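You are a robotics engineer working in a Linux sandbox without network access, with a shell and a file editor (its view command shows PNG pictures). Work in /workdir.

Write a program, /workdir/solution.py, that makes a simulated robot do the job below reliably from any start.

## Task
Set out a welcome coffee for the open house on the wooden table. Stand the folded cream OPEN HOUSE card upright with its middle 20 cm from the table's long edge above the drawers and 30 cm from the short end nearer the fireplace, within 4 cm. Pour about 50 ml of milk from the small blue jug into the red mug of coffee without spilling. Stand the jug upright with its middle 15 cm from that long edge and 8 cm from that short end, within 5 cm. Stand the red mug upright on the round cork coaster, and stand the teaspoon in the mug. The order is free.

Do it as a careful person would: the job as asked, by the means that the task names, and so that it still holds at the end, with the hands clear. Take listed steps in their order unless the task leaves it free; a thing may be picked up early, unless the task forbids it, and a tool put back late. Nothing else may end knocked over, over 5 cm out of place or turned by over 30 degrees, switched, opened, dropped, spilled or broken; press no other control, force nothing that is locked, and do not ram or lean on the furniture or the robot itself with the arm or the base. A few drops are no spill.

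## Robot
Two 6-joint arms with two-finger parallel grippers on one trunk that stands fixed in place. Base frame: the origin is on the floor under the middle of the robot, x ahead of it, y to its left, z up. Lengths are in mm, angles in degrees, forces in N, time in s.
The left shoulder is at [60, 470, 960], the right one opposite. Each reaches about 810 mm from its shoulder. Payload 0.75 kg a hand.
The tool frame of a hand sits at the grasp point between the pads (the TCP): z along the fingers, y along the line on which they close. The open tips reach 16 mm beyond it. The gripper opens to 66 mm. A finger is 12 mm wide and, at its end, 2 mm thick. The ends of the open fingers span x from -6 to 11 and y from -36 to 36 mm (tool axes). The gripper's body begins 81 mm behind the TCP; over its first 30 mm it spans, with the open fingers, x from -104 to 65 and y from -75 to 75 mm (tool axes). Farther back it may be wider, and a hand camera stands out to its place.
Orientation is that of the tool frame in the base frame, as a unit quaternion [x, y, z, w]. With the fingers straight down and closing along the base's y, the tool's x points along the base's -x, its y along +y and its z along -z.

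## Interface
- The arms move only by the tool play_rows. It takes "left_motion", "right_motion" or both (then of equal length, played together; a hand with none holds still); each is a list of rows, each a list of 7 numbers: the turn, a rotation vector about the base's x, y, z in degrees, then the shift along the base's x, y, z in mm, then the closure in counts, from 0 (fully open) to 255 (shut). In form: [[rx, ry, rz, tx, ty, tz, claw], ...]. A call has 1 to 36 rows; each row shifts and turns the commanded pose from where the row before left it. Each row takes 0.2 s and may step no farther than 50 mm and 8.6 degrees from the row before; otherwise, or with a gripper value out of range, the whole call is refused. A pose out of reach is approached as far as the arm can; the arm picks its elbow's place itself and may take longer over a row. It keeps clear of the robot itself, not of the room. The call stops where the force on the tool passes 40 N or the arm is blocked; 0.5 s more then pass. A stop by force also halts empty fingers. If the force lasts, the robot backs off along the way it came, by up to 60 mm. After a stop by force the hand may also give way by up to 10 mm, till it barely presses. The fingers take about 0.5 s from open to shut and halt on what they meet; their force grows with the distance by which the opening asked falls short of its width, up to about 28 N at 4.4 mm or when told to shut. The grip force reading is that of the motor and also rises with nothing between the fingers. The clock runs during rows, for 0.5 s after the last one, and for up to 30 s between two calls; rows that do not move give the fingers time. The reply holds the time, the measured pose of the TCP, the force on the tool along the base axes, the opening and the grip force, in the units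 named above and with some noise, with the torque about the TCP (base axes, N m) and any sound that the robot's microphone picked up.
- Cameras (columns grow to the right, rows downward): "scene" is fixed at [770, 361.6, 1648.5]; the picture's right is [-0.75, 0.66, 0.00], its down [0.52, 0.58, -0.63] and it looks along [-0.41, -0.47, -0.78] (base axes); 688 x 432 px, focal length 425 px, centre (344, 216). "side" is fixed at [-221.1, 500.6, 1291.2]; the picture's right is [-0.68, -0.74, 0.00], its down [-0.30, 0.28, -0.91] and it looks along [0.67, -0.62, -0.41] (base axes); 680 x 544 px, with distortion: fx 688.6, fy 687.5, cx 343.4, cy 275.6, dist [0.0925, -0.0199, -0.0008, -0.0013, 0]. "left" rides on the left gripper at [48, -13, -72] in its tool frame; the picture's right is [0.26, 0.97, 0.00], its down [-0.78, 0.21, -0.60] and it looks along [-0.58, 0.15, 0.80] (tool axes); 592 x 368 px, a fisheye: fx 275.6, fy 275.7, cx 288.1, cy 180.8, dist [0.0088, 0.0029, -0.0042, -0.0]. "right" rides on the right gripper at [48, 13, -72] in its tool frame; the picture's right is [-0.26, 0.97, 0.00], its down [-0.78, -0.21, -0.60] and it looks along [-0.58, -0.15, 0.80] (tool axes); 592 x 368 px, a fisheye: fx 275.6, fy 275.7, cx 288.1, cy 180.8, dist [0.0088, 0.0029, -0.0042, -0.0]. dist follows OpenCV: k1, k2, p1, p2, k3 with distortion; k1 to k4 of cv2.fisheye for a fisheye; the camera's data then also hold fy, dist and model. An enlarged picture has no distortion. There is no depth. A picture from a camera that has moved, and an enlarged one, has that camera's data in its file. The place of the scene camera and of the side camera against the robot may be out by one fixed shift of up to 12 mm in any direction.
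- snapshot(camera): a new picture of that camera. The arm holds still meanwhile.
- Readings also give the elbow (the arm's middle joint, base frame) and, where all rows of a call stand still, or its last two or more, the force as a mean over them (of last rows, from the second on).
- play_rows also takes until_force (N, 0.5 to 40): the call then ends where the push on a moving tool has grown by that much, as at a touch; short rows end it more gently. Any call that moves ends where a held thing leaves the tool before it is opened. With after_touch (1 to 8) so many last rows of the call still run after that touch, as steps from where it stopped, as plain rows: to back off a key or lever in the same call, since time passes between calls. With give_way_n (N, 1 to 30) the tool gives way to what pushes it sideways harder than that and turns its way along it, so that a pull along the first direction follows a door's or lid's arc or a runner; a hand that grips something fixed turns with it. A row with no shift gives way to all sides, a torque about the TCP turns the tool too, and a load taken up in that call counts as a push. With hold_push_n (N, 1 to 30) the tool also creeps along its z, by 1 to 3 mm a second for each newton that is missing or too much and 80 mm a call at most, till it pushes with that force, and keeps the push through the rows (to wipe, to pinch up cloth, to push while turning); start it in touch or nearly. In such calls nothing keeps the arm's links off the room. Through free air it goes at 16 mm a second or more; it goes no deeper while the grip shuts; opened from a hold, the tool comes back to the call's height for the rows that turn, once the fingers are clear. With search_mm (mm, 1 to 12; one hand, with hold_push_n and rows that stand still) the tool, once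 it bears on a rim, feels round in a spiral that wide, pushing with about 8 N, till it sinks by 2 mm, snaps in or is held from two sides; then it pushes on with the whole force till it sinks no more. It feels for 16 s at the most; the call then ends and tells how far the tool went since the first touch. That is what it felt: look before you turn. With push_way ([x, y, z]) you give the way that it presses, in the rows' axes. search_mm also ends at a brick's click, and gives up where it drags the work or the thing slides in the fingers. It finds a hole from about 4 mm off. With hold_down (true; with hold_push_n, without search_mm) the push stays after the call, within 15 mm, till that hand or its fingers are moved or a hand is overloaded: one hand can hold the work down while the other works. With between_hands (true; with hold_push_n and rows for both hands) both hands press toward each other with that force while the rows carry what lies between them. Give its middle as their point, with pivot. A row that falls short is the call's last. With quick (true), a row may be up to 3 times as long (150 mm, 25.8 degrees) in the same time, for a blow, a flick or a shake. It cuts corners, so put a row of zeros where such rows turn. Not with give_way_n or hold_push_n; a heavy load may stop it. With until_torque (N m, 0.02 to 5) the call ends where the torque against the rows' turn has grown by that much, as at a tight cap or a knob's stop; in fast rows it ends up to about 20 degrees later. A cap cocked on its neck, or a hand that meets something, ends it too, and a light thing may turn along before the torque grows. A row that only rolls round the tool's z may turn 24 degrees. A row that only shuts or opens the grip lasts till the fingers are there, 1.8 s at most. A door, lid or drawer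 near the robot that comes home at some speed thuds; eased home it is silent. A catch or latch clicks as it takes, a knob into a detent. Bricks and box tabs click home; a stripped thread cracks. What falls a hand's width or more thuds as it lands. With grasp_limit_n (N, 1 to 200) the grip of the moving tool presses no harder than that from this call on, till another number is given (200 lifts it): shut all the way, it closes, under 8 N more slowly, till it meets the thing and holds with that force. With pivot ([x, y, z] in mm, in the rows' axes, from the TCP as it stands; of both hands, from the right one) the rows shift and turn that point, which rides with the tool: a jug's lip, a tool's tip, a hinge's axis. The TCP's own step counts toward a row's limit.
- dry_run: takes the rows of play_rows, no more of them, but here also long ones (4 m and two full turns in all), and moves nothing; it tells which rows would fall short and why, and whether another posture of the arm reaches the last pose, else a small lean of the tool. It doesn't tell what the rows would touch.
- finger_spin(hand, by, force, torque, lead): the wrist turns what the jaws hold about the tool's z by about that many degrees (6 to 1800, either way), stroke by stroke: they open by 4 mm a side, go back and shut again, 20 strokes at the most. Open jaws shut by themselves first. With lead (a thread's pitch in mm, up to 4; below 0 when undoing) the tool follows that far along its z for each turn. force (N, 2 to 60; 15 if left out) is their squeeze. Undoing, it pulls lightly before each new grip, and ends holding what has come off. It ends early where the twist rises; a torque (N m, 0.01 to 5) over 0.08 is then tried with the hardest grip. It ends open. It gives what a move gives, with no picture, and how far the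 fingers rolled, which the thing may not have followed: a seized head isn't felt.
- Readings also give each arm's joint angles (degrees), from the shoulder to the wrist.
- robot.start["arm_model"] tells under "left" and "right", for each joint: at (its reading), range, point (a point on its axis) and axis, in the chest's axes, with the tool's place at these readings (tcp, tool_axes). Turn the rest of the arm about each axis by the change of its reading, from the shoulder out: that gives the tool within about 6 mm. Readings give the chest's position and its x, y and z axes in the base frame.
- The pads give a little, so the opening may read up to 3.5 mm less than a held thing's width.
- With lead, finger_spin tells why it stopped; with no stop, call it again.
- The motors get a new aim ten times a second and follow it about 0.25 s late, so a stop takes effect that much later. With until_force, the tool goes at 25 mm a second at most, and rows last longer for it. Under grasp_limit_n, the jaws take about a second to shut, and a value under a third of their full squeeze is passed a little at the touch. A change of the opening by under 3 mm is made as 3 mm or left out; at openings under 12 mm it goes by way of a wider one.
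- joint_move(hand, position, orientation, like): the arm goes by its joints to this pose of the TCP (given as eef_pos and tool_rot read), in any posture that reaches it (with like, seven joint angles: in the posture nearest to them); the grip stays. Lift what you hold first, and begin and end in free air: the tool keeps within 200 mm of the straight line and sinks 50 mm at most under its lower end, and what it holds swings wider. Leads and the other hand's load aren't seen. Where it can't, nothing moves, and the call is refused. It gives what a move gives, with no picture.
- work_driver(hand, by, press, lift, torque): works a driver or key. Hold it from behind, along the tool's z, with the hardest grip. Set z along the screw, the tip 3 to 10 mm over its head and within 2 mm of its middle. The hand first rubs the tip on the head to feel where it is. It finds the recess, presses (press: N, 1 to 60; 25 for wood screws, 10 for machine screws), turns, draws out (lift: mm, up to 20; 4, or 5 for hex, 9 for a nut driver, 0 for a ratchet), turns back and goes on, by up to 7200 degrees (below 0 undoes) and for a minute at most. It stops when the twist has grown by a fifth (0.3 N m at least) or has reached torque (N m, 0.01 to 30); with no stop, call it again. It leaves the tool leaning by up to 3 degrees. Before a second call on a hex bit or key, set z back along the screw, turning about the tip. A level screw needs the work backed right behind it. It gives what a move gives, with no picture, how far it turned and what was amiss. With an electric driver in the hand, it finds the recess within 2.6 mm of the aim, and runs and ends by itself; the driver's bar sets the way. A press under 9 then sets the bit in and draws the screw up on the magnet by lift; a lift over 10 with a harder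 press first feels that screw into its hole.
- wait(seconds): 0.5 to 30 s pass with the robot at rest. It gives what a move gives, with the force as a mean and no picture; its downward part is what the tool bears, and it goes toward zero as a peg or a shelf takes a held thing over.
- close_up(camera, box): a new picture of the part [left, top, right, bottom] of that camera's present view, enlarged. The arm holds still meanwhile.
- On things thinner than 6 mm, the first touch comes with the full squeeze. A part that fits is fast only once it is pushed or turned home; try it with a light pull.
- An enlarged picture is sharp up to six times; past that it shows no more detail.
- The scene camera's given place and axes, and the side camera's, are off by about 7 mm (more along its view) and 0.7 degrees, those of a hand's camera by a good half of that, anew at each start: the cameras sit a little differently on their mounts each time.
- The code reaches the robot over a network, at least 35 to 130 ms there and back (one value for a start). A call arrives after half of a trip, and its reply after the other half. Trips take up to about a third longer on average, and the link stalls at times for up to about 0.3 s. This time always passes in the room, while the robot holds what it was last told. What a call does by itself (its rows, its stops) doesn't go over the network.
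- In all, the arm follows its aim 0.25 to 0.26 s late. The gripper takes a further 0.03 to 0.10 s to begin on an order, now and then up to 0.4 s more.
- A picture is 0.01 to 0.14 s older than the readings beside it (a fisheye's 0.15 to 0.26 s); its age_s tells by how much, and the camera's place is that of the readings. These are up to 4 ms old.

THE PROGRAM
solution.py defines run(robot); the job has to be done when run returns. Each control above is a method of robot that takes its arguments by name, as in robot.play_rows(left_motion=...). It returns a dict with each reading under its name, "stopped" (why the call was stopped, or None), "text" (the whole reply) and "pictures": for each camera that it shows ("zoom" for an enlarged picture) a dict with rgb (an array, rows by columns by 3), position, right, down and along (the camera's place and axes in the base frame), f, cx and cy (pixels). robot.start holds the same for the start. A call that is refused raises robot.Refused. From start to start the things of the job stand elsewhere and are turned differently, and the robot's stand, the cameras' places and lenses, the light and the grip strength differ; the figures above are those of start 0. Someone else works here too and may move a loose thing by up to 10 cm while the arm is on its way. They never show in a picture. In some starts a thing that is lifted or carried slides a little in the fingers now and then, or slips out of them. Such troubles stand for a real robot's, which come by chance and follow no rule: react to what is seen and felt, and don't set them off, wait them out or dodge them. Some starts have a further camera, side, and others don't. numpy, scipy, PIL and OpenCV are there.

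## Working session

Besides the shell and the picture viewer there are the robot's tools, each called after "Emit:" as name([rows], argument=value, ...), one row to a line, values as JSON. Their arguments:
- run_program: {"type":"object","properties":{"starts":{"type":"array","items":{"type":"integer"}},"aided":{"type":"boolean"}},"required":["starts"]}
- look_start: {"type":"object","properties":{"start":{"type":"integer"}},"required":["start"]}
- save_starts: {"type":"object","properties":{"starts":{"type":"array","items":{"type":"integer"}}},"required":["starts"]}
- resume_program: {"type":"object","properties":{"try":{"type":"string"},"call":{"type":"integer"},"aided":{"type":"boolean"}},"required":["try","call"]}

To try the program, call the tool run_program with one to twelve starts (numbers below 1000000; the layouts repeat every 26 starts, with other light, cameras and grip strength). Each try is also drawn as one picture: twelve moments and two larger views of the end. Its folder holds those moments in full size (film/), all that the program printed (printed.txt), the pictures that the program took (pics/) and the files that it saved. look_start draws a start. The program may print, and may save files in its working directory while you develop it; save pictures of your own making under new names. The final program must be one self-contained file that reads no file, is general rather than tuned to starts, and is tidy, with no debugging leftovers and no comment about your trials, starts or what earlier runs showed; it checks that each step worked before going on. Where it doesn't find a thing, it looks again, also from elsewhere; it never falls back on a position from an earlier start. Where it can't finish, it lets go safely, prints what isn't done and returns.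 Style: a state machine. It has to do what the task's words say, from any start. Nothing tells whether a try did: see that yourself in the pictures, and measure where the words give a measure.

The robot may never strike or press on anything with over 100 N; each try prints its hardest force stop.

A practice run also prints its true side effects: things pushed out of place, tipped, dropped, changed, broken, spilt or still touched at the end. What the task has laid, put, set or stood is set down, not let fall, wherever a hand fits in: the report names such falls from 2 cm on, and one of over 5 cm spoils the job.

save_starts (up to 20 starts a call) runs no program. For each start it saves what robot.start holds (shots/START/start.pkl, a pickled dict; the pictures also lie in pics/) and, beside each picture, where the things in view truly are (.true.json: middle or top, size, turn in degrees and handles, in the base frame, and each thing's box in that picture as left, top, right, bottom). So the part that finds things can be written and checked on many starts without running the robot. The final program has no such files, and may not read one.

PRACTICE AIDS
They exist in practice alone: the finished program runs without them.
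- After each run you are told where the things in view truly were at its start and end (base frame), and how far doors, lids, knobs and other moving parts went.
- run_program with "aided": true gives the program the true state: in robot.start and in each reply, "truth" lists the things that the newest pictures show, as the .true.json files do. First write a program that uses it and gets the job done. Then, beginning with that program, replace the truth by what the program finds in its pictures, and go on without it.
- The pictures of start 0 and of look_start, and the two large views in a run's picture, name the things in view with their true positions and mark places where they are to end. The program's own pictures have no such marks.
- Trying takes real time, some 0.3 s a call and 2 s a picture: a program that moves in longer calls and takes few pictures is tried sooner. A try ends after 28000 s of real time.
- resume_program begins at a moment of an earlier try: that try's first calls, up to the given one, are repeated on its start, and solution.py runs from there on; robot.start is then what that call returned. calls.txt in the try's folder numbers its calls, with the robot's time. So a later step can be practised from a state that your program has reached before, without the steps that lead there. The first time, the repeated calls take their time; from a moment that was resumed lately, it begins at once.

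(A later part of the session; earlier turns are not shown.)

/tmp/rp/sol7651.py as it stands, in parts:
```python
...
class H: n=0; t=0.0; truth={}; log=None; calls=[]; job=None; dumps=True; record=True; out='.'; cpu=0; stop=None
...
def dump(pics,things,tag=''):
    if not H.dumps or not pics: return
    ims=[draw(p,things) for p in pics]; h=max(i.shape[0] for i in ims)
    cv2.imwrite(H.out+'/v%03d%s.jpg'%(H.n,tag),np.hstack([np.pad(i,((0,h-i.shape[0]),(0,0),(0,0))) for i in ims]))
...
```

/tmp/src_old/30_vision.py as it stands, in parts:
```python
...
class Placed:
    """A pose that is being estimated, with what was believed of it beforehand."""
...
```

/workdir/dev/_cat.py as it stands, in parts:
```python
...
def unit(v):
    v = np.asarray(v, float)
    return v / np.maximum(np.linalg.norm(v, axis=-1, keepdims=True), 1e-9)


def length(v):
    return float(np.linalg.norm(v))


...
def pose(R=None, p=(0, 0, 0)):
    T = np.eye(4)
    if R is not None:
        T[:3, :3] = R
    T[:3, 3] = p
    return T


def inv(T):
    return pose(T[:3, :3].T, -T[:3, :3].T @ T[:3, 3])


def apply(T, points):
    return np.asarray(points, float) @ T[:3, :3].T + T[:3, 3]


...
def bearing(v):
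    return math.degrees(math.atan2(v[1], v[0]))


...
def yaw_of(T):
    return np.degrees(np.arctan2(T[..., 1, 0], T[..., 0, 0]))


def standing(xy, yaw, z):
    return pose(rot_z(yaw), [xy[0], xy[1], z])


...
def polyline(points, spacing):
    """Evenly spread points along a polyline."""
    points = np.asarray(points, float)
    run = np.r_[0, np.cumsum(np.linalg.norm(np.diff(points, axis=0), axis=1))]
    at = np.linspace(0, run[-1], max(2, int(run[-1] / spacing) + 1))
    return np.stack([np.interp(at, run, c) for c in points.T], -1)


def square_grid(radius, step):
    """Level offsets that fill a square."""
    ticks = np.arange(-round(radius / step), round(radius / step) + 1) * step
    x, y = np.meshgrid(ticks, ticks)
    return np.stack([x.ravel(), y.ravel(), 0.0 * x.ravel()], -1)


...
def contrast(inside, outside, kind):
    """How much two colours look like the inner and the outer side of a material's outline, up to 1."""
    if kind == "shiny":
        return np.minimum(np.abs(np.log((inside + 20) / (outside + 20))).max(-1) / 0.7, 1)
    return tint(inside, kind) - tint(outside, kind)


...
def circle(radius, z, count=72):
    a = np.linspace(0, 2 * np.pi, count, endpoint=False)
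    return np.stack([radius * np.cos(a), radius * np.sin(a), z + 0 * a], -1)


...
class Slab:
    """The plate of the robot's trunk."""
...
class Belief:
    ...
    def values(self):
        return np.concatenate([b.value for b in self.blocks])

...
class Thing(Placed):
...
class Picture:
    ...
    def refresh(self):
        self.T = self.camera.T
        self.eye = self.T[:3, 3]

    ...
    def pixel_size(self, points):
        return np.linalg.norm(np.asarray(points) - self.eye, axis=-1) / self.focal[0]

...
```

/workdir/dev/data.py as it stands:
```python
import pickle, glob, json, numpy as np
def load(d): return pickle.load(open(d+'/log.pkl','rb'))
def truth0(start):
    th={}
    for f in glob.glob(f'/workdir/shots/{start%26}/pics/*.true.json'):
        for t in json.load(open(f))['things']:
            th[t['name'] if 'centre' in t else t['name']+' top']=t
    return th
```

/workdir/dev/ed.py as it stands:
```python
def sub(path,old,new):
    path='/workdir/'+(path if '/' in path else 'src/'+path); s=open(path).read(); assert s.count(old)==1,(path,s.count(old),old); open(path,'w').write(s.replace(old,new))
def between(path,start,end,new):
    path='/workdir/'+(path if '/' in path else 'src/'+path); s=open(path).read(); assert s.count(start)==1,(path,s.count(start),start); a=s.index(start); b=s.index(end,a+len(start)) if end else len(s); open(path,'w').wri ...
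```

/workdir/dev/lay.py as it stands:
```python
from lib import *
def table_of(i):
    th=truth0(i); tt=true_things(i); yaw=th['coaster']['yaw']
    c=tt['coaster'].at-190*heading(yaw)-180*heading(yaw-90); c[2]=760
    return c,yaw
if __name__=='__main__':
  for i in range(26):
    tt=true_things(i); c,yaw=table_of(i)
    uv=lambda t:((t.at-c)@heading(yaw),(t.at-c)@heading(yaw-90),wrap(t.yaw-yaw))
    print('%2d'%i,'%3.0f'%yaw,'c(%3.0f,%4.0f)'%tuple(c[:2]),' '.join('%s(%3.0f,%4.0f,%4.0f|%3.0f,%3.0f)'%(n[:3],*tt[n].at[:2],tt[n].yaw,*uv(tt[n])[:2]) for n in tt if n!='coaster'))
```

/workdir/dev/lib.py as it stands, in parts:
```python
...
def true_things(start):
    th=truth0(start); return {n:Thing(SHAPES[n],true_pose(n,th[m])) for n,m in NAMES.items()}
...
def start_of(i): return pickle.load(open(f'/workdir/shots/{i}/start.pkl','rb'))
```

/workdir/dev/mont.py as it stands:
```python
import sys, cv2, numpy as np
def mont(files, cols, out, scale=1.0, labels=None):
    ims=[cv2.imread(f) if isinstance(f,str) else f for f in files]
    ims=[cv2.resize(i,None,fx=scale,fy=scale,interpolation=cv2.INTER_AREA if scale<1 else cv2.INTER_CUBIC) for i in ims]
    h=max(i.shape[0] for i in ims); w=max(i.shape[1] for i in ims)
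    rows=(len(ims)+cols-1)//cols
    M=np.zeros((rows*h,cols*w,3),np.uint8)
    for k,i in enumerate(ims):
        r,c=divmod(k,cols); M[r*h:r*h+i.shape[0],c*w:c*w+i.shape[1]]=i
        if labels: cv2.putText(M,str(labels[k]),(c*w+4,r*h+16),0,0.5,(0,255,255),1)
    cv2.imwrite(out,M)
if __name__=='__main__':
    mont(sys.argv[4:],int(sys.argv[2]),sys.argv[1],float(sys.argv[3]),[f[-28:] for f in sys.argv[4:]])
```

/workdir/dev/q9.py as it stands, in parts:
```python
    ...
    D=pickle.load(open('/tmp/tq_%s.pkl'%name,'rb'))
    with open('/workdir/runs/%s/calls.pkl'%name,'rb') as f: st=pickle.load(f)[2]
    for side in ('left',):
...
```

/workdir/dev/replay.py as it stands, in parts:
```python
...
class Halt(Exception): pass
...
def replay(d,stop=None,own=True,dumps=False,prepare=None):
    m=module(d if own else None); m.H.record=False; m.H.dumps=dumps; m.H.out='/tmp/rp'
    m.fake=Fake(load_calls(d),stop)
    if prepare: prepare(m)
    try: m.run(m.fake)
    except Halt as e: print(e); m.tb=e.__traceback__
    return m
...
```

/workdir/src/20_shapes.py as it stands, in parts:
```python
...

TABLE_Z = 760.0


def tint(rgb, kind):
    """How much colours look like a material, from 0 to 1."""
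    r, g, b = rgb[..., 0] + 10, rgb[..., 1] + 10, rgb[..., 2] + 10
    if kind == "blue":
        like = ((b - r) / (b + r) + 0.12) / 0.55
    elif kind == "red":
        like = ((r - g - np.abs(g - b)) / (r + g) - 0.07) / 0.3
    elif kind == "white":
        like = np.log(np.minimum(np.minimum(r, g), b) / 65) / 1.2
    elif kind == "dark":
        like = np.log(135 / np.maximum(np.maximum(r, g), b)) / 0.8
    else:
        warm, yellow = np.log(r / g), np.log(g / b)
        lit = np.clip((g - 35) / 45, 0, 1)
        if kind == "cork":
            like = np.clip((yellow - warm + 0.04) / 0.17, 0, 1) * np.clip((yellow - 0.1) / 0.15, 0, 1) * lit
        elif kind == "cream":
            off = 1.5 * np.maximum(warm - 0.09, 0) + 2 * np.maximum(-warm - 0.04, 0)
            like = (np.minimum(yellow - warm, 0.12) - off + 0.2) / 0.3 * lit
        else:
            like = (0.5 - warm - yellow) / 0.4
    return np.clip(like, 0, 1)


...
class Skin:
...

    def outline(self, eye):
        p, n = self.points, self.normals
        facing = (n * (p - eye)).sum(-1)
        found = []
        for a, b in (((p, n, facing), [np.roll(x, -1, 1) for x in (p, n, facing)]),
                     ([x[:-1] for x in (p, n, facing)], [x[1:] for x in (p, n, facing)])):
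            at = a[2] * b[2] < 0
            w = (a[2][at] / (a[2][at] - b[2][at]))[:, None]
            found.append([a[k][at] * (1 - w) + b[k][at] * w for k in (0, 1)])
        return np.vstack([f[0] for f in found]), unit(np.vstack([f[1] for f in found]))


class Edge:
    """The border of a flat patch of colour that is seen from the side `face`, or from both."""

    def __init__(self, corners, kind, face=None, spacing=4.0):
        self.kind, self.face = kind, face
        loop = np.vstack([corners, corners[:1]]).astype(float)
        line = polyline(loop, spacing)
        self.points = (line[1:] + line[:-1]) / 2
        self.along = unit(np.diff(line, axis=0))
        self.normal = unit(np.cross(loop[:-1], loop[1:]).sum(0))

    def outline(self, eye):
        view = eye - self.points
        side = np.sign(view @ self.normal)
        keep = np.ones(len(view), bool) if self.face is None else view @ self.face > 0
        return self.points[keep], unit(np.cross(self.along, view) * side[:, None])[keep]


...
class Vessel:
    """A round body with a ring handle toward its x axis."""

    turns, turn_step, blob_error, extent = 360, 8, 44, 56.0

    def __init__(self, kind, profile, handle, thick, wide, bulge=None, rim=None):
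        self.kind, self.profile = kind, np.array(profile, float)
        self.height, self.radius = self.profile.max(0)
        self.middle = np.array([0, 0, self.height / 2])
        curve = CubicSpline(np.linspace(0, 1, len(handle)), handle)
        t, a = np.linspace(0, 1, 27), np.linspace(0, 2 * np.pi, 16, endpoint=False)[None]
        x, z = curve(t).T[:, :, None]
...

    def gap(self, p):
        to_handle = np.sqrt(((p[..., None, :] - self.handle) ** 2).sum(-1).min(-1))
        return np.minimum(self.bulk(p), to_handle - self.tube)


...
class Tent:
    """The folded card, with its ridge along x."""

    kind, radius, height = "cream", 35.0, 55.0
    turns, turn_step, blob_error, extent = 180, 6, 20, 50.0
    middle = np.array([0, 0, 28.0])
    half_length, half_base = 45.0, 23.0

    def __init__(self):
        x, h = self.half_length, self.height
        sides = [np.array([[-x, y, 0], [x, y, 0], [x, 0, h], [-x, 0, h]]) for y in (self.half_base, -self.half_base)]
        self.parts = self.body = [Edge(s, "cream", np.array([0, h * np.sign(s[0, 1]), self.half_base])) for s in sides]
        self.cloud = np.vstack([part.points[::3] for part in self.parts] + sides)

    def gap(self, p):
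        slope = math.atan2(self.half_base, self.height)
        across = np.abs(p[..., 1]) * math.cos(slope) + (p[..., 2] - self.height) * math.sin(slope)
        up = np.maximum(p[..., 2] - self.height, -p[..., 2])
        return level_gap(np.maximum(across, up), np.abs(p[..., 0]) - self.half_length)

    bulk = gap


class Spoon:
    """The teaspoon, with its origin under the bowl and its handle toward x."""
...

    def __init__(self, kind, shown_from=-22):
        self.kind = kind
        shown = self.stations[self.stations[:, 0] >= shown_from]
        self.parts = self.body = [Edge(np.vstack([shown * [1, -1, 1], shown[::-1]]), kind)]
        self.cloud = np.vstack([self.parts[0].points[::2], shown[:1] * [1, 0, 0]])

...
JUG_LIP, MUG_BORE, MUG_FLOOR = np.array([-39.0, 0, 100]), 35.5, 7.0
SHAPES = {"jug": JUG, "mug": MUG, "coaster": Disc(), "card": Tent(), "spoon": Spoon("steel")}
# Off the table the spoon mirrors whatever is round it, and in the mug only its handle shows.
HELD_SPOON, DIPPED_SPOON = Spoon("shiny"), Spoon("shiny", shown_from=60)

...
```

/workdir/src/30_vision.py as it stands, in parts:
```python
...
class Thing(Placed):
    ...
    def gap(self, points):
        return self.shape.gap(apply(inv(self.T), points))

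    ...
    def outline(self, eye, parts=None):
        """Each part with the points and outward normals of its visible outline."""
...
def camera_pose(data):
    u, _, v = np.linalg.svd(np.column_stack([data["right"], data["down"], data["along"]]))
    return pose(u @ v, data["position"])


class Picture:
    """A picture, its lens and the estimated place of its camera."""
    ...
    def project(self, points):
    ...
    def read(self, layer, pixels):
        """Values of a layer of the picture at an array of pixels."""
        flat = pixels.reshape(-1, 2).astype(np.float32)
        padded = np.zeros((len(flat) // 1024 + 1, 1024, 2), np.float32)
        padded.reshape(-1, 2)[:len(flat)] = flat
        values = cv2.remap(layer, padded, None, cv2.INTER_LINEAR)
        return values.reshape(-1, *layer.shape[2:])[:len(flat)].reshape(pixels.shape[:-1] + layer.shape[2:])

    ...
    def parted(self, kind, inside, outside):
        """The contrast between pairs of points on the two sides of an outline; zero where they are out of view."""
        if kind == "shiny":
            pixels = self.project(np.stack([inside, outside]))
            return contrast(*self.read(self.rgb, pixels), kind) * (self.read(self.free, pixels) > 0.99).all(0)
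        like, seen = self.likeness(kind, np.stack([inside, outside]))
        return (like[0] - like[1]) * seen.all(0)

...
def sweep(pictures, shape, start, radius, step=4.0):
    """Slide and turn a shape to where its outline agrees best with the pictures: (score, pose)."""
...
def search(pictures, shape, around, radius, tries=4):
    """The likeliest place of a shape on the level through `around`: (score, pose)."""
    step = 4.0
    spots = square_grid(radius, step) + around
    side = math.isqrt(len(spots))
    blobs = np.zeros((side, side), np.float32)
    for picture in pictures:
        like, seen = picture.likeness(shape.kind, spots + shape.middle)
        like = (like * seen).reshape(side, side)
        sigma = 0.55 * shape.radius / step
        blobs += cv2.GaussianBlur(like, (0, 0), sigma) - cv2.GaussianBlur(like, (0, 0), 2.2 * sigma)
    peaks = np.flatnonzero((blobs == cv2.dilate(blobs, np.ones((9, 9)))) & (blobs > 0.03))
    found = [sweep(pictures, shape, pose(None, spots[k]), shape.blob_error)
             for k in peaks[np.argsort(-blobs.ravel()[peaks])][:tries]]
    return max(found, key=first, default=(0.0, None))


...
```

View /workdir/m1.png

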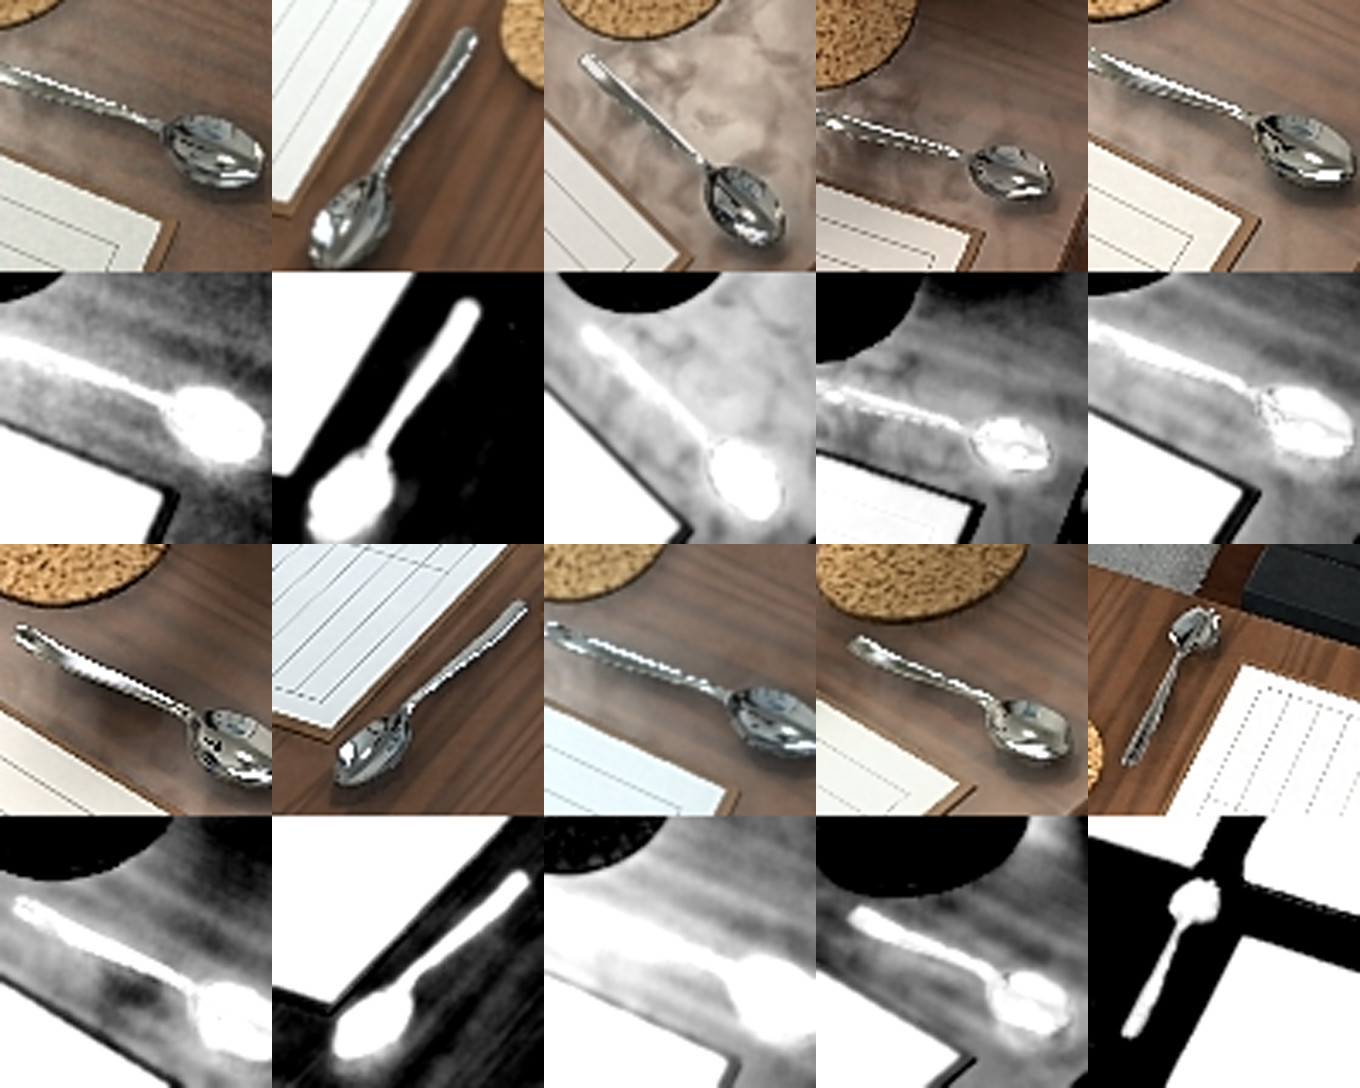

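```bash
cd /workdir/dev && export OMP_NUM_THREADS=1; python - <<'EOF'
from ed import *
sub('20_shapes.py','''            like = (0.5 - warm - yellow) / 0.4
''','''            like = np.minimum(0.6 - warm - yellow, 0.55 + warm + yellow) / 0.45
''')
sub('20_shapes.py','''    if kind == "shiny":
        return np.minimum(np.abs(np.log((inside + 20) / (outside + 20))).max(-1) / 0.7, 1)
    return tint(inside, kind) - tint(outside, kind)
''','''    if kind not in METALS:
        return tint(inside, kind) - tint(outside, kind)
    change = np.log((inside + 20) / (outside + 20))
    unlike = np.minimum(np.abs(change).max(-1) / 0.7, 1)
    if kind == "shiny":
        return unlike
    cooler = (change[..., 2] - change[..., 0]) / 0.3
    return np.clip(cooler * (1 + 2 * unlike), -1, 1) * tint(inside, kind)
''')
sub('20_shapes.py','''TABLE_Z = 760.0
''','''TABLE_Z = 760.0
# Steel on wood is less warm in colour than the ground; before any other ground it is just unlike it.
METALS = ("steel", "shiny")
''')
sub('30_vision.py','''        if kind == "shiny":
            pixels''','''        if kind in METALS:
            pixels''')
between('20_shapes.py','class Edge:','    def outline(self, eye):\n        view','''class Edge:
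    """The border of a flat patch of colour, within a span of x, that is seen from the side `face` or from both."""

    def __init__(self, corners, kind, face=None, spacing=4.0, span=(-np.inf, np.inf)):
        self.kind, self.face = kind, face
        loop = np.vstack([corners, corners[:1]]).astype(float)
        line = polyline(loop, spacing)
        points = (line[1:] + line[:-1]) / 2
        keep = (points[:, 0] >= span[0]) & (points[:, 0] < span[1])
        self.points, self.along = points[keep], unit(np.diff(line, axis=0))[keep]
        self.normal = unit(np.cross(loop[:-1], loop[1:]).sum(0))

''')
between('20_shapes.py','    def __init__(self, kind, shown_from=-22):','    def gap(self, p):\n        x, half','''    def __init__(self, kind, spans):
        self.kind = kind
        border = np.vstack([self.stations * [1, -1, 1], self.stations[::-1]])
        self.parts = self.body = [Edge(border, kind, span=span) for span in spans]
        self.cloud = np.vstack([part.points[::2] for part in self.parts] + [border[:1] * [1, 0, 0]])

''')
sub('20_shapes.py','''"spoon": Spoon("steel")}''','''"spoon": Spoon("steel", [(-25, 22), (22, 120)])}''')
sub('20_shapes.py','''Spoon("shiny"), Spoon("shiny", shown_from=60)''','''Spoon("shiny", [(-25, 120)]), Spoon("shiny", [(60, 120)])''')
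EOF
cat > s1.py <<'EOF'
from lib import *
ids=sorted(int(x) for x in os.listdir('/workdir/shots'))
names=sys.argv[1].split(','); tries=int(sys.argv[2])
bad=0; sc=[]
for i in ids:
    st=start_of(i); tt=true_things(i); d=st['pictures']['scene']; p=Picture(d,Placed(camera_pose(d)))
    for n in names:
        t0=time.time(); s,T=search([p],SHAPES[n],np.array([450,0,TABLE_Z]),500,tries=tries)
        s2,T2=sweep([p],SHAPES[n],tt[n].T,32); sc.append(s2)
        off=length((T-tt[n].T)[:2,3]) if T is not None else 999
        if off>40: print(i,n,'found %.2f'%s,'off %.0f'%off,'true %.2f'%s2,'%.1f s'%(time.time()-t0)); bad+=1
print(bad,len(ids),np.sort(sc)*100)
EOF
python s1.py spoon 12
```

```text
9 spoon found 0.40 off 266 true 0.73 1.9 s
31 spoon found 0.49 off 417 true 0.42 2.0 s
33 spoon found 0.41 off 272 true 0.52 1.9 s
52 spoon found 0.38 off 284 true 0.73 1.9 s
63 spoon found 0.40 off 372 true 0.69 1.9 s
109 spoon found 0.32 off 844 true 0.70 1.8 s
111 spoon found 0.43 off 281 true 0.86 1.7 s
7 60 [ 42.1  52.2  69.1  69.5  72.9  73.   74.3  79.9  80.8  86.2  88.2  88.7  89.4  89.4  90.9  92.1  92.3  93.6  93.9  94.1  94.4  94.7  94.8  94.8  94.9  95.1  95.3  95.7  95.9  96.   96.   96.1  96.2
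  96.2  96.3  96.3  96.4  96.6  96.8  96.8  97.1  97.1  97.2  97.5  98.   98.4  98.8  98.8  99.2  99.2  99.2  99.3  99.4  99.4  99.5  99.8  99.9 100.  100.  100. ]
```

```bash
cd /workdir/dev && export OMP_NUM_THREADS=1; python - <<'EOF'
from ed import *
between('30_vision.py','    blobs = np.zeros((side, side), np.float32)\n','    found = [sweep','''    ring = np.round(circle(1.7 * shape.radius / step, 0, 10)[:, :2]).astype(int)
    blobs = np.zeros((side, side), np.float32)
    for picture in pictures:
        pixels = picture.project(spots + shape.middle).reshape(side, side, 2)
        rgb = cv2.GaussianBlur(picture.read(picture.rgb, pixels), (0, 0), 0.2 * shape.radius / step)
        around = np.array([contrast(rgb, np.roll(rgb, shift, (0, 1)), shape.kind) for shift in ring])
        blobs += (around.mean(0) - 0.5 * around.std(0)) * picture.read(picture.free, pixels)
    blobs = cv2.GaussianBlur(blobs, (0, 0), 0.3 * shape.radius / step)
    peaks = np.flatnonzero((blobs == cv2.dilate(blobs, np.ones((9, 9)))) & (blobs > 0.03))
''')
sub('30_vision.py','around = np.array([contrast','apart = np.array([contrast')
sub('30_vision.py','(around.mean(0) - 0.5 * around.std(0))','(apart.mean(0) - 0.5 * apart.std(0))')
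EOF
python s1.py spoon 6 & python s1.py mug,jug,card,coaster 4 | cut -c1-200; wait
```

```text
25 card found 0.32 off 52 true 0.35 0.3 s
108 card found 0.20 off 348 true 0.59 0.3 s
111 card found 0.23 off 573 true 0.73 0.3 s
3 60 [30.  30.1 31.5 31.8 31.8 31.9 32.7 32.9 32.9 32.9 33.  33.2 33.6 33.8 34.2 34.4 34.8 34.8 35.  35.2 35.4 35.9 36.  36.2 36.3 36.8 37.  37.1 37.1 37.1 37.1 37.1 37.5 37.6 37.7 37.8 37.8 37.8 37.9
 38.  38.  38.1 38.7 38.7 38.8 39.3 39.6 39.7 39.9 40.1 40.3 40.4 40.4 40.4 40.8 40.9 40.9 41.1 41.4 41.5 41.5 41.6 41.8 41.9 42.  42.1 42.2 42.8 43.1 43.2 43.2 43.4 43.4 43.4 43.7 43.8 43.8 43.8
 43.9 43.9 44.4 44.4 44.5 44.6 44.7 44.8 44.9 45.  45.  45.1 45.2 45.3 45.3 45.6 45.7 46.  46.  46.  46.3 46.3 46.4 46.5 46.6 46.7 46.7 47.1 47.2 47.3 47.6 47.7 48.  48.  48.  48.1 48.1 48.2 48.3
 48.3 48.4 48.7 48.8 48.8 48.8 48.8 48.9 49.1 49.6 49.8 50.  50.1 50.5 51.  51.3 51.4 52.1 52.1 52.2 52.3 53.4 53.6 54.3 54.4 54.6 55.4 56.2 56.2 56.8 57.2 57.3 57.4 57.8 58.6 58.9 58.9 59.  59.
 59.1 59.1 59.2 59.5 59.6 59.9 60.  60.2 60.6 60.7 60.7 60.9 61.  61.1 61.1 61.3 61.3 61.5 61.7 61.9 61.9 62.  62.1 62.1 62.2 62.6 62.7 62.9 63.2 63.8 64.1 64.2 64.3 64.4 64.4 64.5 64.6 64.6 64.9
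 64.9 65.3 65.5 65.5 65.7 65.8 65.9 66.4 66.6 66.8 67.  67.  67.1 67.1 67.3 67.3 67.3 67.4 67.9 68.5 68.6 68.8 68.9 69.  69.  69.1 69.4 69.8 69.9 70.2 70.7 70.8 71.3 71.4 72.1 72.3 72.6 73.2 73.6
 74.9 76.4 76.4 76.7 77.5 88.3]
31 spoon found 0.49 off 463 true 0.42 1.2 s
1 60 [ 42.1  52.2  69.1  69.5  72.9  73.   74.3  79.9  80.8  86.2  88.2  88.7  89.4  89.4  90.9  92.1  92.3  93.6  93.9  94.1  94.4  94.7  94.8  94.8  94.9  95.1  95.3  95.7  95.9  96.   96.   96.1  96.2
  96.2  96.3  96.3  96.4  96.6  96.8  96.8  97.1  97.1  97.2  97.5  98.   98.4  98.8  98.8  99.2  99.2  99.2  99.3  99.4  99.4  99.5  99.8  99.9 100.  100.  100. ]
```

```bash
cd /workdir/dev && export OMP_NUM_THREADS=1; python s1.py card 6 | cut -c1-100 | head -5 & python s1.py card 12 | cut -c1-100 | head -5; wait; cat > s3.py <<'EOF'
from lib import *
ims=[]
for i in (25,108,111):
    st=start_of(i); tt=true_things(i); d=st['pictures']['scene']; p=Picture(d,Placed(camera_pose(d)))
    c=np.round(p.project(apply(tt['card'].T,[0,0,25]))).astype(int); rgb=np.pad(np.asarray(d['rgb']),((80,80),(80,80),(0,0)))
    crop=rgb[c[1]:c[1]+160,c[0]:c[0]+160]
    t=np.repeat((255*tint(cv2.GaussianBlur(crop.astype(np.float32),(0,0),.6),'cream'))[...,None],3,2).astype(np.uint8)
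    ims.append(cv2.resize(np.vstack([crop[:,:,::-1],t]),None,fx=2,fy=2,interpolation=cv2.INTER_CUBIC))
cv2.imwrite('/workdir/m1.png',np.hstack(ims))
EOF
python s3.py
```

```text
25 card found 0.32 off 52 true 0.35 0.4 s
108 card found 0.31 off 172 true 0.59 0.4 s
2 60 [33.8 34.8 37.1 37.1 37.1 38.  39.3 40.9 41.1 41.6 42.1 43.2 43.8 43.8 44.4 44.6 45.1 46.  46.7
 64.9 65.5 65.7 65.9 67.  67.1 67.3 67.9 68.6 68.8 68.9 69.  70.2 70.7 72.1 72.6 73.2 74.9 76.4 76.4
25 card found 0.32 off 52 true 0.35 0.7 s
108 card found 0.32 off 179 true 0.59 0.6 s
2 60 [33.8 34.8 37.1 37.1 37.1 38.  39.3 40.9 41.1 41.6 42.1 43.2 43.8 43.8 44.4 44.6 45.1 46.  46.7
 64.9 65.5 65.7 65.9 67.  67.1 67.3 67.9 68.6 68.8 68.9 69.  70.2 70.7 72.1 72.6 73.2 74.9 76.4 76.4
```

View /workdir/m1.png

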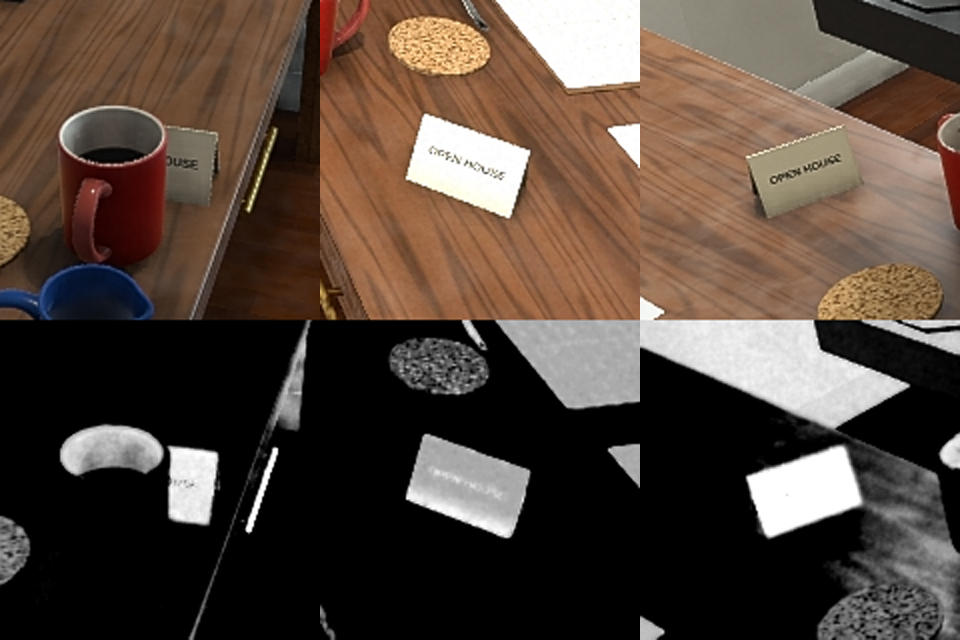

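```bash
cd /workdir/dev && export OMP_NUM_THREADS=1; python - <<'EOF'
from ed import *
sub('30_vision.py','blobs = cv2.GaussianBlur(blobs, (0, 0), 0.3 * shape.radius / step)','blobs = cv2.GaussianBlur(blobs, (0, 0), 0.55 * shape.radius / step)')
sub('30_vision.py','circle(1.7 * shape.radius / step, 0, 10)','circle(1.8 * shape.radius / step, 0, 10)')
sub('20_shapes.py','turns, turn_step, blob_error, extent = 180, 6, 20, 50.0','turns, turn_step, blob_error, extent = 180, 6, 28, 50.0')
EOF
python s1.py spoon 6 | cut -c1-100 | grep -v "^ " & python s1.py mug,jug,card,coaster 6 | cut -c1-100| grep -v "^ "; wait
```

```text
31 spoon found 0.46 off 651 true 0.42 1.3 s
1 60 [ 42.1  52.2  69.1  69.5  72.9  73.   74.3  79.9  80.8  86.2  88.2  88.7  89.4  89.4  90.9  92.
19 jug found 0.16 off 633 true 0.32 0.5 s
25 card found 0.27 off 559 true 0.35 0.4 s
2 60 [30.  30.1 31.5 31.8 31.8 31.9 32.7 32.9 32.9 32.9 33.  33.2 33.6 33.8 34.2 34.4 34.8 34.8 35. 
```

```bash
cd /workdir/dev && export OMP_NUM_THREADS=1; cat > s3.py <<'EOF'
from lib import *
ims=[]
for i,n in ((19,'jug'),):
    st=start_of(i); tt=true_things(i); d=st['pictures']['scene']; p=Picture(d,Placed(camera_pose(d)))
    c=np.round(p.project(apply(tt[n].T,[0,0,25]))).astype(int); rgb=np.pad(np.asarray(d['rgb']),((80,80),(80,80),(0,0)))
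    crop=rgb[c[1]:c[1]+160,c[0]:c[0]+160]
    t=np.repeat((255*tint(cv2.GaussianBlur(crop.astype(np.float32),(0,0),.6),SHAPES[n].kind))[...,None],3,2).astype(np.uint8)
    ims.append(cv2.resize(np.hstack([crop[:,:,::-1],t]),None,fx=2,fy=2,interpolation=cv2.INTER_CUBIC))
cv2.imwrite('/workdir/m1.png',np.hstack(ims))
EOF
python s3.py
```

```text
(no output)
```

View /workdir/m1.png

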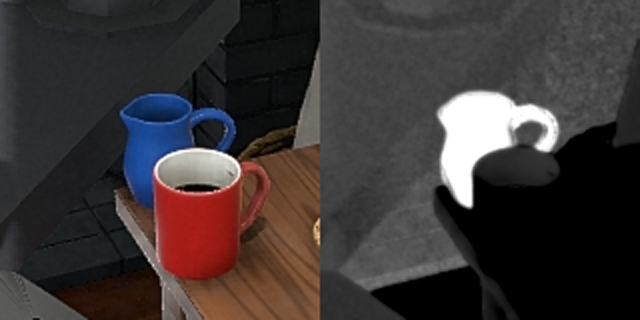

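```bash
cd /workdir/dev && export OMP_NUM_THREADS=1; python - <<'EOF'
from ed import *
sub('20_shapes.py','turns, turn_step, blob_error, extent = 360, 8, 44, 56.0','turns, turn_step, blob_error, extent = 360, 8, 64, 56.0')
EOF
mkdir -p /workdir/dev/views; cat > c2.py <<'EOF'
"""save the survey views of runs"""
import sys; sys.path.insert(0,'/workdir/dev')
from replay import *
for name in sys.argv[1:]:
    d='/workdir/runs/'+name; store={}
    def prep(m):
        def fc(pictures,inside,blockers):
            store['p']=[dict(rgb=np.clip(p.rgb,0,255).round().astype(np.uint8),free=p.free.astype(np.uint8),T=p.T,focal=p.focal,centre=p.centre,model=p.model,dist=p.dist) for p in pictures]
            store['things']={n:t.T for n,t in m.H.job.room.things.items()}; raise Halt('corner')
        m.find_corner=fc
    try: m=replay(d,None,own=True,prepare=prep)
    except Exception as e: print(name,'failed',repr(e)[:80]); continue
    if store: pickle.dump(store,open('/workdir/dev/views/%s.pkl'%name,'wb')); print(name,len(store['p']))
EOF
(python c2.py 020_start52 020_start54 020_start57 020_start59 014_start12 015_start12 014_start2 & python c2.py 020_start63 020_start68 018_start1 019_start2 017_start5 015_start2 015_start5; wait) 2>&1 | grep -v "^corner"; df -h /workdir | tail -1; du -sh /workdir/runs
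```

```text
020_start63 10
020_start68 10
018_start1 10
017_start5 failed AttributeError("module 'sol' has no attribute 'H'")
015_start2 failed AttributeError("module 'sol' has no attribute 'H'")
015_start5 failed AttributeError("module 'sol' has no attribute 'H'")
020_start52 10
020_start54 10
020_start57 10
020_start59 10
014_start12 failed AttributeError("module 'sol' has no attribute 'H'")
015_start12 failed AttributeError("module 'sol' has no attribute 'H'")
014_start2 failed AttributeError("module 'sol' has no attribute 'H'")
/dev/vda        252G  5.7G   76G   7% /
3.8G	/workdir/runs
```

```bash
cd /workdir/dev && export OMP_NUM_THREADS=1; cat > c3.py <<'EOF'
from lib import *
from lay import table_of
def views(name):
    s=pickle.load(open('/workdir/dev/views/%s.pkl'%name,'rb')); out=[]
    for d in s['p']:
        p=Picture.__new__(Picture); p.camera=Placed(d['T']); p.rgb=d['rgb'].astype(np.float32); p.free=d['free'].astype(np.float32); p.tints={}
        for k in('focal','centre','model','dist'): setattr(p,k,d[k])
        p.refresh(); out.append(p)
    return out,{n:Thing(SHAPES[n],T) for n,T in s['things'].items()}
def scan(pictures, inside, blockers, mode):
    step, centre = 3.0, np.r_[inside.mean(0)[:2], TABLE_Z]
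    grid = square_grid(540, step) + centre
    side = math.isqrt(len(grid))
    maps = []
    for picture in pictures:
        pixels = picture.project(grid)
        seen = (picture.read(picture.free, pixels) > 0.99) & (picture.pixel_size(grid) < 3.5)
        for thing in blockers:
            shadow = thing.cloud
            share = (picture.eye[2] - TABLE_Z) / np.maximum(picture.eye[2] - shadow[:, 2:], 10)
            shadow = (picture.eye + (shadow - picture.eye) * share - grid[0])[:, :2] / step
            seen &= cv2.fillConvexPoly(np.ones((side, side), np.uint8), cv2.convexHull(shadow.astype(np.int32)), 0).ravel() > 0
        colour = np.log(picture.read(picture.rgb, pixels) + 15)
        maps.append(np.column_stack([colour, seen]).astype(np.float32).reshape(side, side, 4))
    out, middle = [], (side - 1) / 2
    outward = bearing(centre)
    for yaw in np.arange(outward - 70, outward + 70, 1.5):
        sums = np.zeros((2, 2, side, side), np.float32)
        for flat in maps:
            turned = cv2.warpAffine(flat, cv2.getRotationMatrix2D((middle, middle), yaw, 1), (side, side))
            for k, run in enumerate(((1, 13), (13, 1))):
                smooth = cv2.blur(turned, run)
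                a, b = np.roll(smooth, 1, 1 - k), np.roll(smooth, -1, 1 - k)
                seen = np.minimum(a[..., 3], b[..., 3]) > 0.995
                d=np.abs(a-b); d=np.maximum(np.maximum(d[...,0],d[...,1]),d[...,2])
                sums[k] += np.minimum(d / mode, 1) * seen, seen
        edge = sums[:, 0] / (sums[:, 1] + 0.7)
        long_edge = cv2.boxFilter(edge[0], -1, (1, 170), anchor=(0, 169), borderType=cv2.BORDER_CONSTANT)
        short_edge = cv2.boxFilter(edge[1], -1, (110, 1), anchor=(0, 0), borderType=cv2.BORDER_CONSTANT)
        frame = standing(centre, yaw, TABLE_Z)
        local = apply(inv(frame), inside); robot=apply(inv(frame),np.zeros(3))
        ticks = (np.arange(side) - middle) * step
        room_x, room_y = local[:, 0].min() - ticks[None], ticks[:, None] - local[:, 1].max()
        score = (long_edge + short_edge) * ((room_x > 8) & (room_x < 200) & (room_y > 8) & (room_y < 200))
        for k in range(4):
            row, column = np.unravel_index(score.argmax(), score.shape)
            out.append((score.max(),long_edge[row,column],short_edge[row,column],frame @ pose(None, [ticks[column], ticks[row], 0]),ticks[column]-robot[0]))
            score[max(0,row-5):row+6,max(0,column-5):column+6]=0
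    return out
if __name__=='__main__':
  for f in sorted(glob.glob('/workdir/dev/views/*.pkl'))[int(sys.argv[2])::2]:
    name=os.path.basename(f)[:-4]; i=int(name.split('start')[1]); P,th=views(name); c,yaw=table_of(i%26); tt=true_things(i)
    t0=time.time(); out=scan(P,np.array([t.at for t in tt.values()]),[th[n] for n in('mug','jug','card')]+[Thing(Slab(),np.eye(4))],float(sys.argv[1])); t0=time.time()-t0
    off=lambda o:np.linalg.norm(apply(o[3],[[200,-300,0],[150,-80,0]])-apply(standing(c,yaw,760),[[200,-300,0],[150,-80,0]]),axis=1).max()
    out.sort(key=lambda o:-o[0]); f=lambda o:'%.2f (%.2f+%.2f) off %.0f yaw %.0f robot %.0f'%(*o[:3],off(o),yaw_of(o[3])-yaw,o[4])
    print(name,'%.0fs'%t0,'| true',f([o for o in out if off(o)<15][0]),'| false',f([o for o in out if off(o)>25][0]),'| false outside',f([o for o in out if off(o)>25 and o[4]>100][0]))
EOF
python c3.py 0.3 0 & python c3.py 0.3 1; wait;  python c3.py 0.18 0 & python c3.py 0.18 1; wait
```

```text
020_start52 7s | true 1.48 (0.73+0.75) off 9 yaw -1 robot 280 | false 1.05 (0.45+0.59) off 232 yaw -89 robot 108 | false outside 1.05 (0.45+0.59) off 232 yaw -89 robot 108
020_start57 6s | true 1.52 (0.76+0.76) off 9 yaw -1 robot 267 | false 1.13 (0.44+0.69) off 241 yaw -91 robot 2 | false outside 0.93 (0.73+0.20) off 28 yaw -1 robot 267
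020_start63 8s | true 1.29 (0.59+0.70) off 9 yaw -1 robot 280 | false 0.90 (0.44+0.46) off 234 yaw -91 robot -5 | false outside 0.88 (0.31+0.57) off 90 yaw -1 robot 184
018_start1 7s | true 1.29 (0.66+0.63) off 5 yaw -0 robot 272 | false 1.05 (0.36+0.69) off 234 yaw -90 robot 5 | false outside 0.75 (0.08+0.67) off 31 yaw -2 robot 303
020_start54 6s | true 0.94 (0.39+0.56) off 3 yaw 1 robot 317 | false 1.00 (0.33+0.67) off 235 yaw -89 robot 8 | false outside 0.75 (0.21+0.53) off 37 yaw -1 robot 286
020_start59 7s | true 1.20 (0.47+0.72) off 2 yaw 1 robot 268 | false 0.97 (0.42+0.56) off 237 yaw -88 robot 15 | false outside 0.85 (0.20+0.65) off 37 yaw 2 robot 230
020_start68 7s | true 1.33 (0.58+0.74) off 4 yaw 0 robot 269 | false 1.06 (0.43+0.64) off 232 yaw -90 robot 7 | false outside 0.92 (0.26+0.66) off 38 yaw -1 robot 238
020_start52 7s | true 1.58 (0.76+0.82) off 9 yaw -1 robot 280 | false 1.20 (0.52+0.68) off 232 yaw -89 robot 108 | false outside 1.20 (0.52+0.68) off 232 yaw -89 robot 108
020_start57 6s | true 1.59 (0.79+0.80) off 9 yaw -1 robot 267 | false 1.20 (0.45+0.75) off 239 yaw -89 robot 12 | false outside 1.06 (0.76+0.30) off 28 yaw -1 robot 267
020_start63 6s | true 1.41 (0.64+0.76) off 6 yaw -1 robot 277 | false 1.05 (0.37+0.69) off 27 yaw 1 robot 242 | false outside 1.05 (0.37+0.69) off 27 yaw 1 robot 242
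018_start1 7s | true 1.38 (0.69+0.69) off 5 yaw -0 robot 272 | false 1.13 (0.39+0.74) off 234 yaw -90 robot 5 | false outside 0.94 (0.57+0.37) off 183 yaw -45 robot 175
020_start54 7s | true 1.04 (0.41+0.63) off 5 yaw -1 robot 322 | false 1.09 (0.37+0.72) off 236 yaw -91 robot -6 | false outside 0.90 (0.35+0.55) off 50 yaw -4 robot 287
020_start59 6s | true 1.36 (0.54+0.83) off 2 yaw 1 robot 268 | false 1.15 (0.48+0.66) off 237 yaw -88 robot 15 | false outside 1.01 (0.34+0.67) off 92 yaw 1 robot 178
020_start68 5s | true 1.47 (0.68+0.79) off 4 yaw 0 robot 269 | false 1.16 (0.45+0.71) off 235 yaw -90 robot 7 | false outside 1.08 (0.37+0.71) off 38 yaw -1 robot 238
```

```bash
cd /workdir && grep -h dipped runs/020_start52/log.txt | head -12 | cut -c1-100; for r in 018_start1 020_start54 020_start57 020_start59; do echo $r; grep -h dipped runs/$r/log.txt | awk 'NR%9==1' | cut -c1-100; done; grep -h "HELD\|fingers" runs/018_start1/log.txt | sed 's/.*HELD/HELD/' | grep -i "card\|fingers" | cut -c1-120 | head -20
```

```text
[ 92   181]   dipped turn -16 slope 34 [39.3 96.8 29.3] True
[ 97   188]   dipped turn -14 slope 31 [47.7 93.  25.7] True
[100   193]   dipped turn -16 slope 34 [98.4 25.6] True
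[106   215]   dipped turn -16 slope 34 [28.3 97.8 28. ] True
[113   221]   dipped turn -24 slope 34 [32.2 89.5 39.4] True
[119   226]   dipped turn -90 slope 34 [25.9 96.7 44.8] True
[136   244]   dipped turn -84 slope 31 [16.3 86.2 48.1] True
[152   261]   dipped turn -76 slope 34 [12.8 97.1 43.8] True
[158   266]   dipped turn -72 slope 34 [19.4 98.9 46.4] True
[169   276]   dipped turn -72 slope 34 [23.2 98.2 44.9] True
[175   281]   dipped turn -68 slope 34 [16.3 93.9 52.7] True
[186   294]   dipped turn -74 slope 34 [ 8.3 97.9 47.8] True
018_start1
[136   212]   dipped turn -10 slope 31 [67.8 76.9 70.5] True
[204   291]   dipped turn -10 slope 34 [13.  77.8 72. ] True
[282   387]   dipped turn -10 slope 34 [ 0.  78.6 70.2] True
[354   491]   dipped turn -10 slope 34 [ 0.  77.6 72.4] True
[428   581]   dipped turn -12 slope 34 [ 0.  28.  79.1 69.6] True
[568   738]   dipped turn -10 slope 34 [ 3.2  0.  79.2 72.8] True
[660   850]   dipped turn -12 slope 34 [ 0.  34.3 79.7 67.6] True
[815  1012]   dipped turn -10 slope 34 [ 0.   9.5 67.8 67. ] True
020_start54
[125   215]   dipped turn -2 slope 34 [73.7 72.6 45.9] True
[191   291]   dipped turn -0 slope 34 [33.3 81.8 42.5] True
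[263   366]   dipped turn -56 slope 28 [10.9 97.  19.1] True
[351   465]   dipped turn 0 slope 34 [80.9 84.  30.3] True
020_start57
[135   212]   dipped turn 24 slope 31 [69.8  0.  57.3] True
[196   291]   dipped turn 24 slope 31 [20.4 84.4 21.3] True
[265   382]   dipped turn 26 slope 31 [ 0.  79.7 65.8] True
[338   470]   dipped turn 68 slope 34 [ 0.  84.2 24. ] True
[411   556]   dipped turn 26 slope 31 [ 0.  36.9  0.  53.6] False
[535   692]   dipped turn 24 slope 31 [ 0.  50.5 81.3 67.8] True
020_start59
[132   203]   dipped turn 20 slope 31 [61.2 69.4 65.4] True
[198   268]   dipped turn 20 slope 31 [ 0.  64.1 68.7] True
[270   339]   dipped turn -176 slope 16 [56.5 46.3  8. ] True
[351   432]   dipped turn 20 slope 31 [ 0.  50.6  0.  56.1] False
[466   528]   dipped turn 20 slope 31 [ 0.  53.2 78.2 65.4] True
[ 69   136]   fingers (23,) -> 22.9
[ 99   167]   fingers (0, 200) -> 8.1
[131   208]   fingers (23, 200) -> 22.9
[140   225]   fingers (26,) -> 26.3
[167   254]   fingers (0, 200) -> 4.4
[199   287]   fingers (26, 200) -> 26.3
[208   303]   fingers (40,) -> 40.3
[237   342]   fingers (0, 7) -> 16.6
HELD card slid [-0.   0.1 -0.2  1.   0.2 -0.2] lean 0.7 low 19.6 w 16.6 
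HELD card slid [ 0.   0.1 -0.1 -0.   0.1  0.2] lean 0.4 low 18.6 w 16.6 
HELD card slid [ 0.  -0.1  0.1 -0.  -0.  -0. ] lean 0.2 low 20.5 w 16.6 
HELD card slid [ 0.2  0.1 -0.   0.  -0.1  0.3] lean 0.2 low 0.1 w 16.6 
[277   383]   fingers (40, 7) -> 40.7
[287   401]   fingers (40,) -> 40.7
[317   440]   fingers (0, 7) -> 16.6
[319   443]   fingers (40, 7) -> 40.0
[329   461]   fingers (40,) -> 40.0
[358   498]   fingers (0, 7) -> 16.3
HELD card slid [ 0.2  0.2  0.4  0.9  0.4 -0.4] lean 0.3 low 21.6 w 16.3 
HELD card slid [ 0.3  0.1  0.1 -0.1 -0.   0. ] lean 0.4 low 21.3 w 16.3 
```

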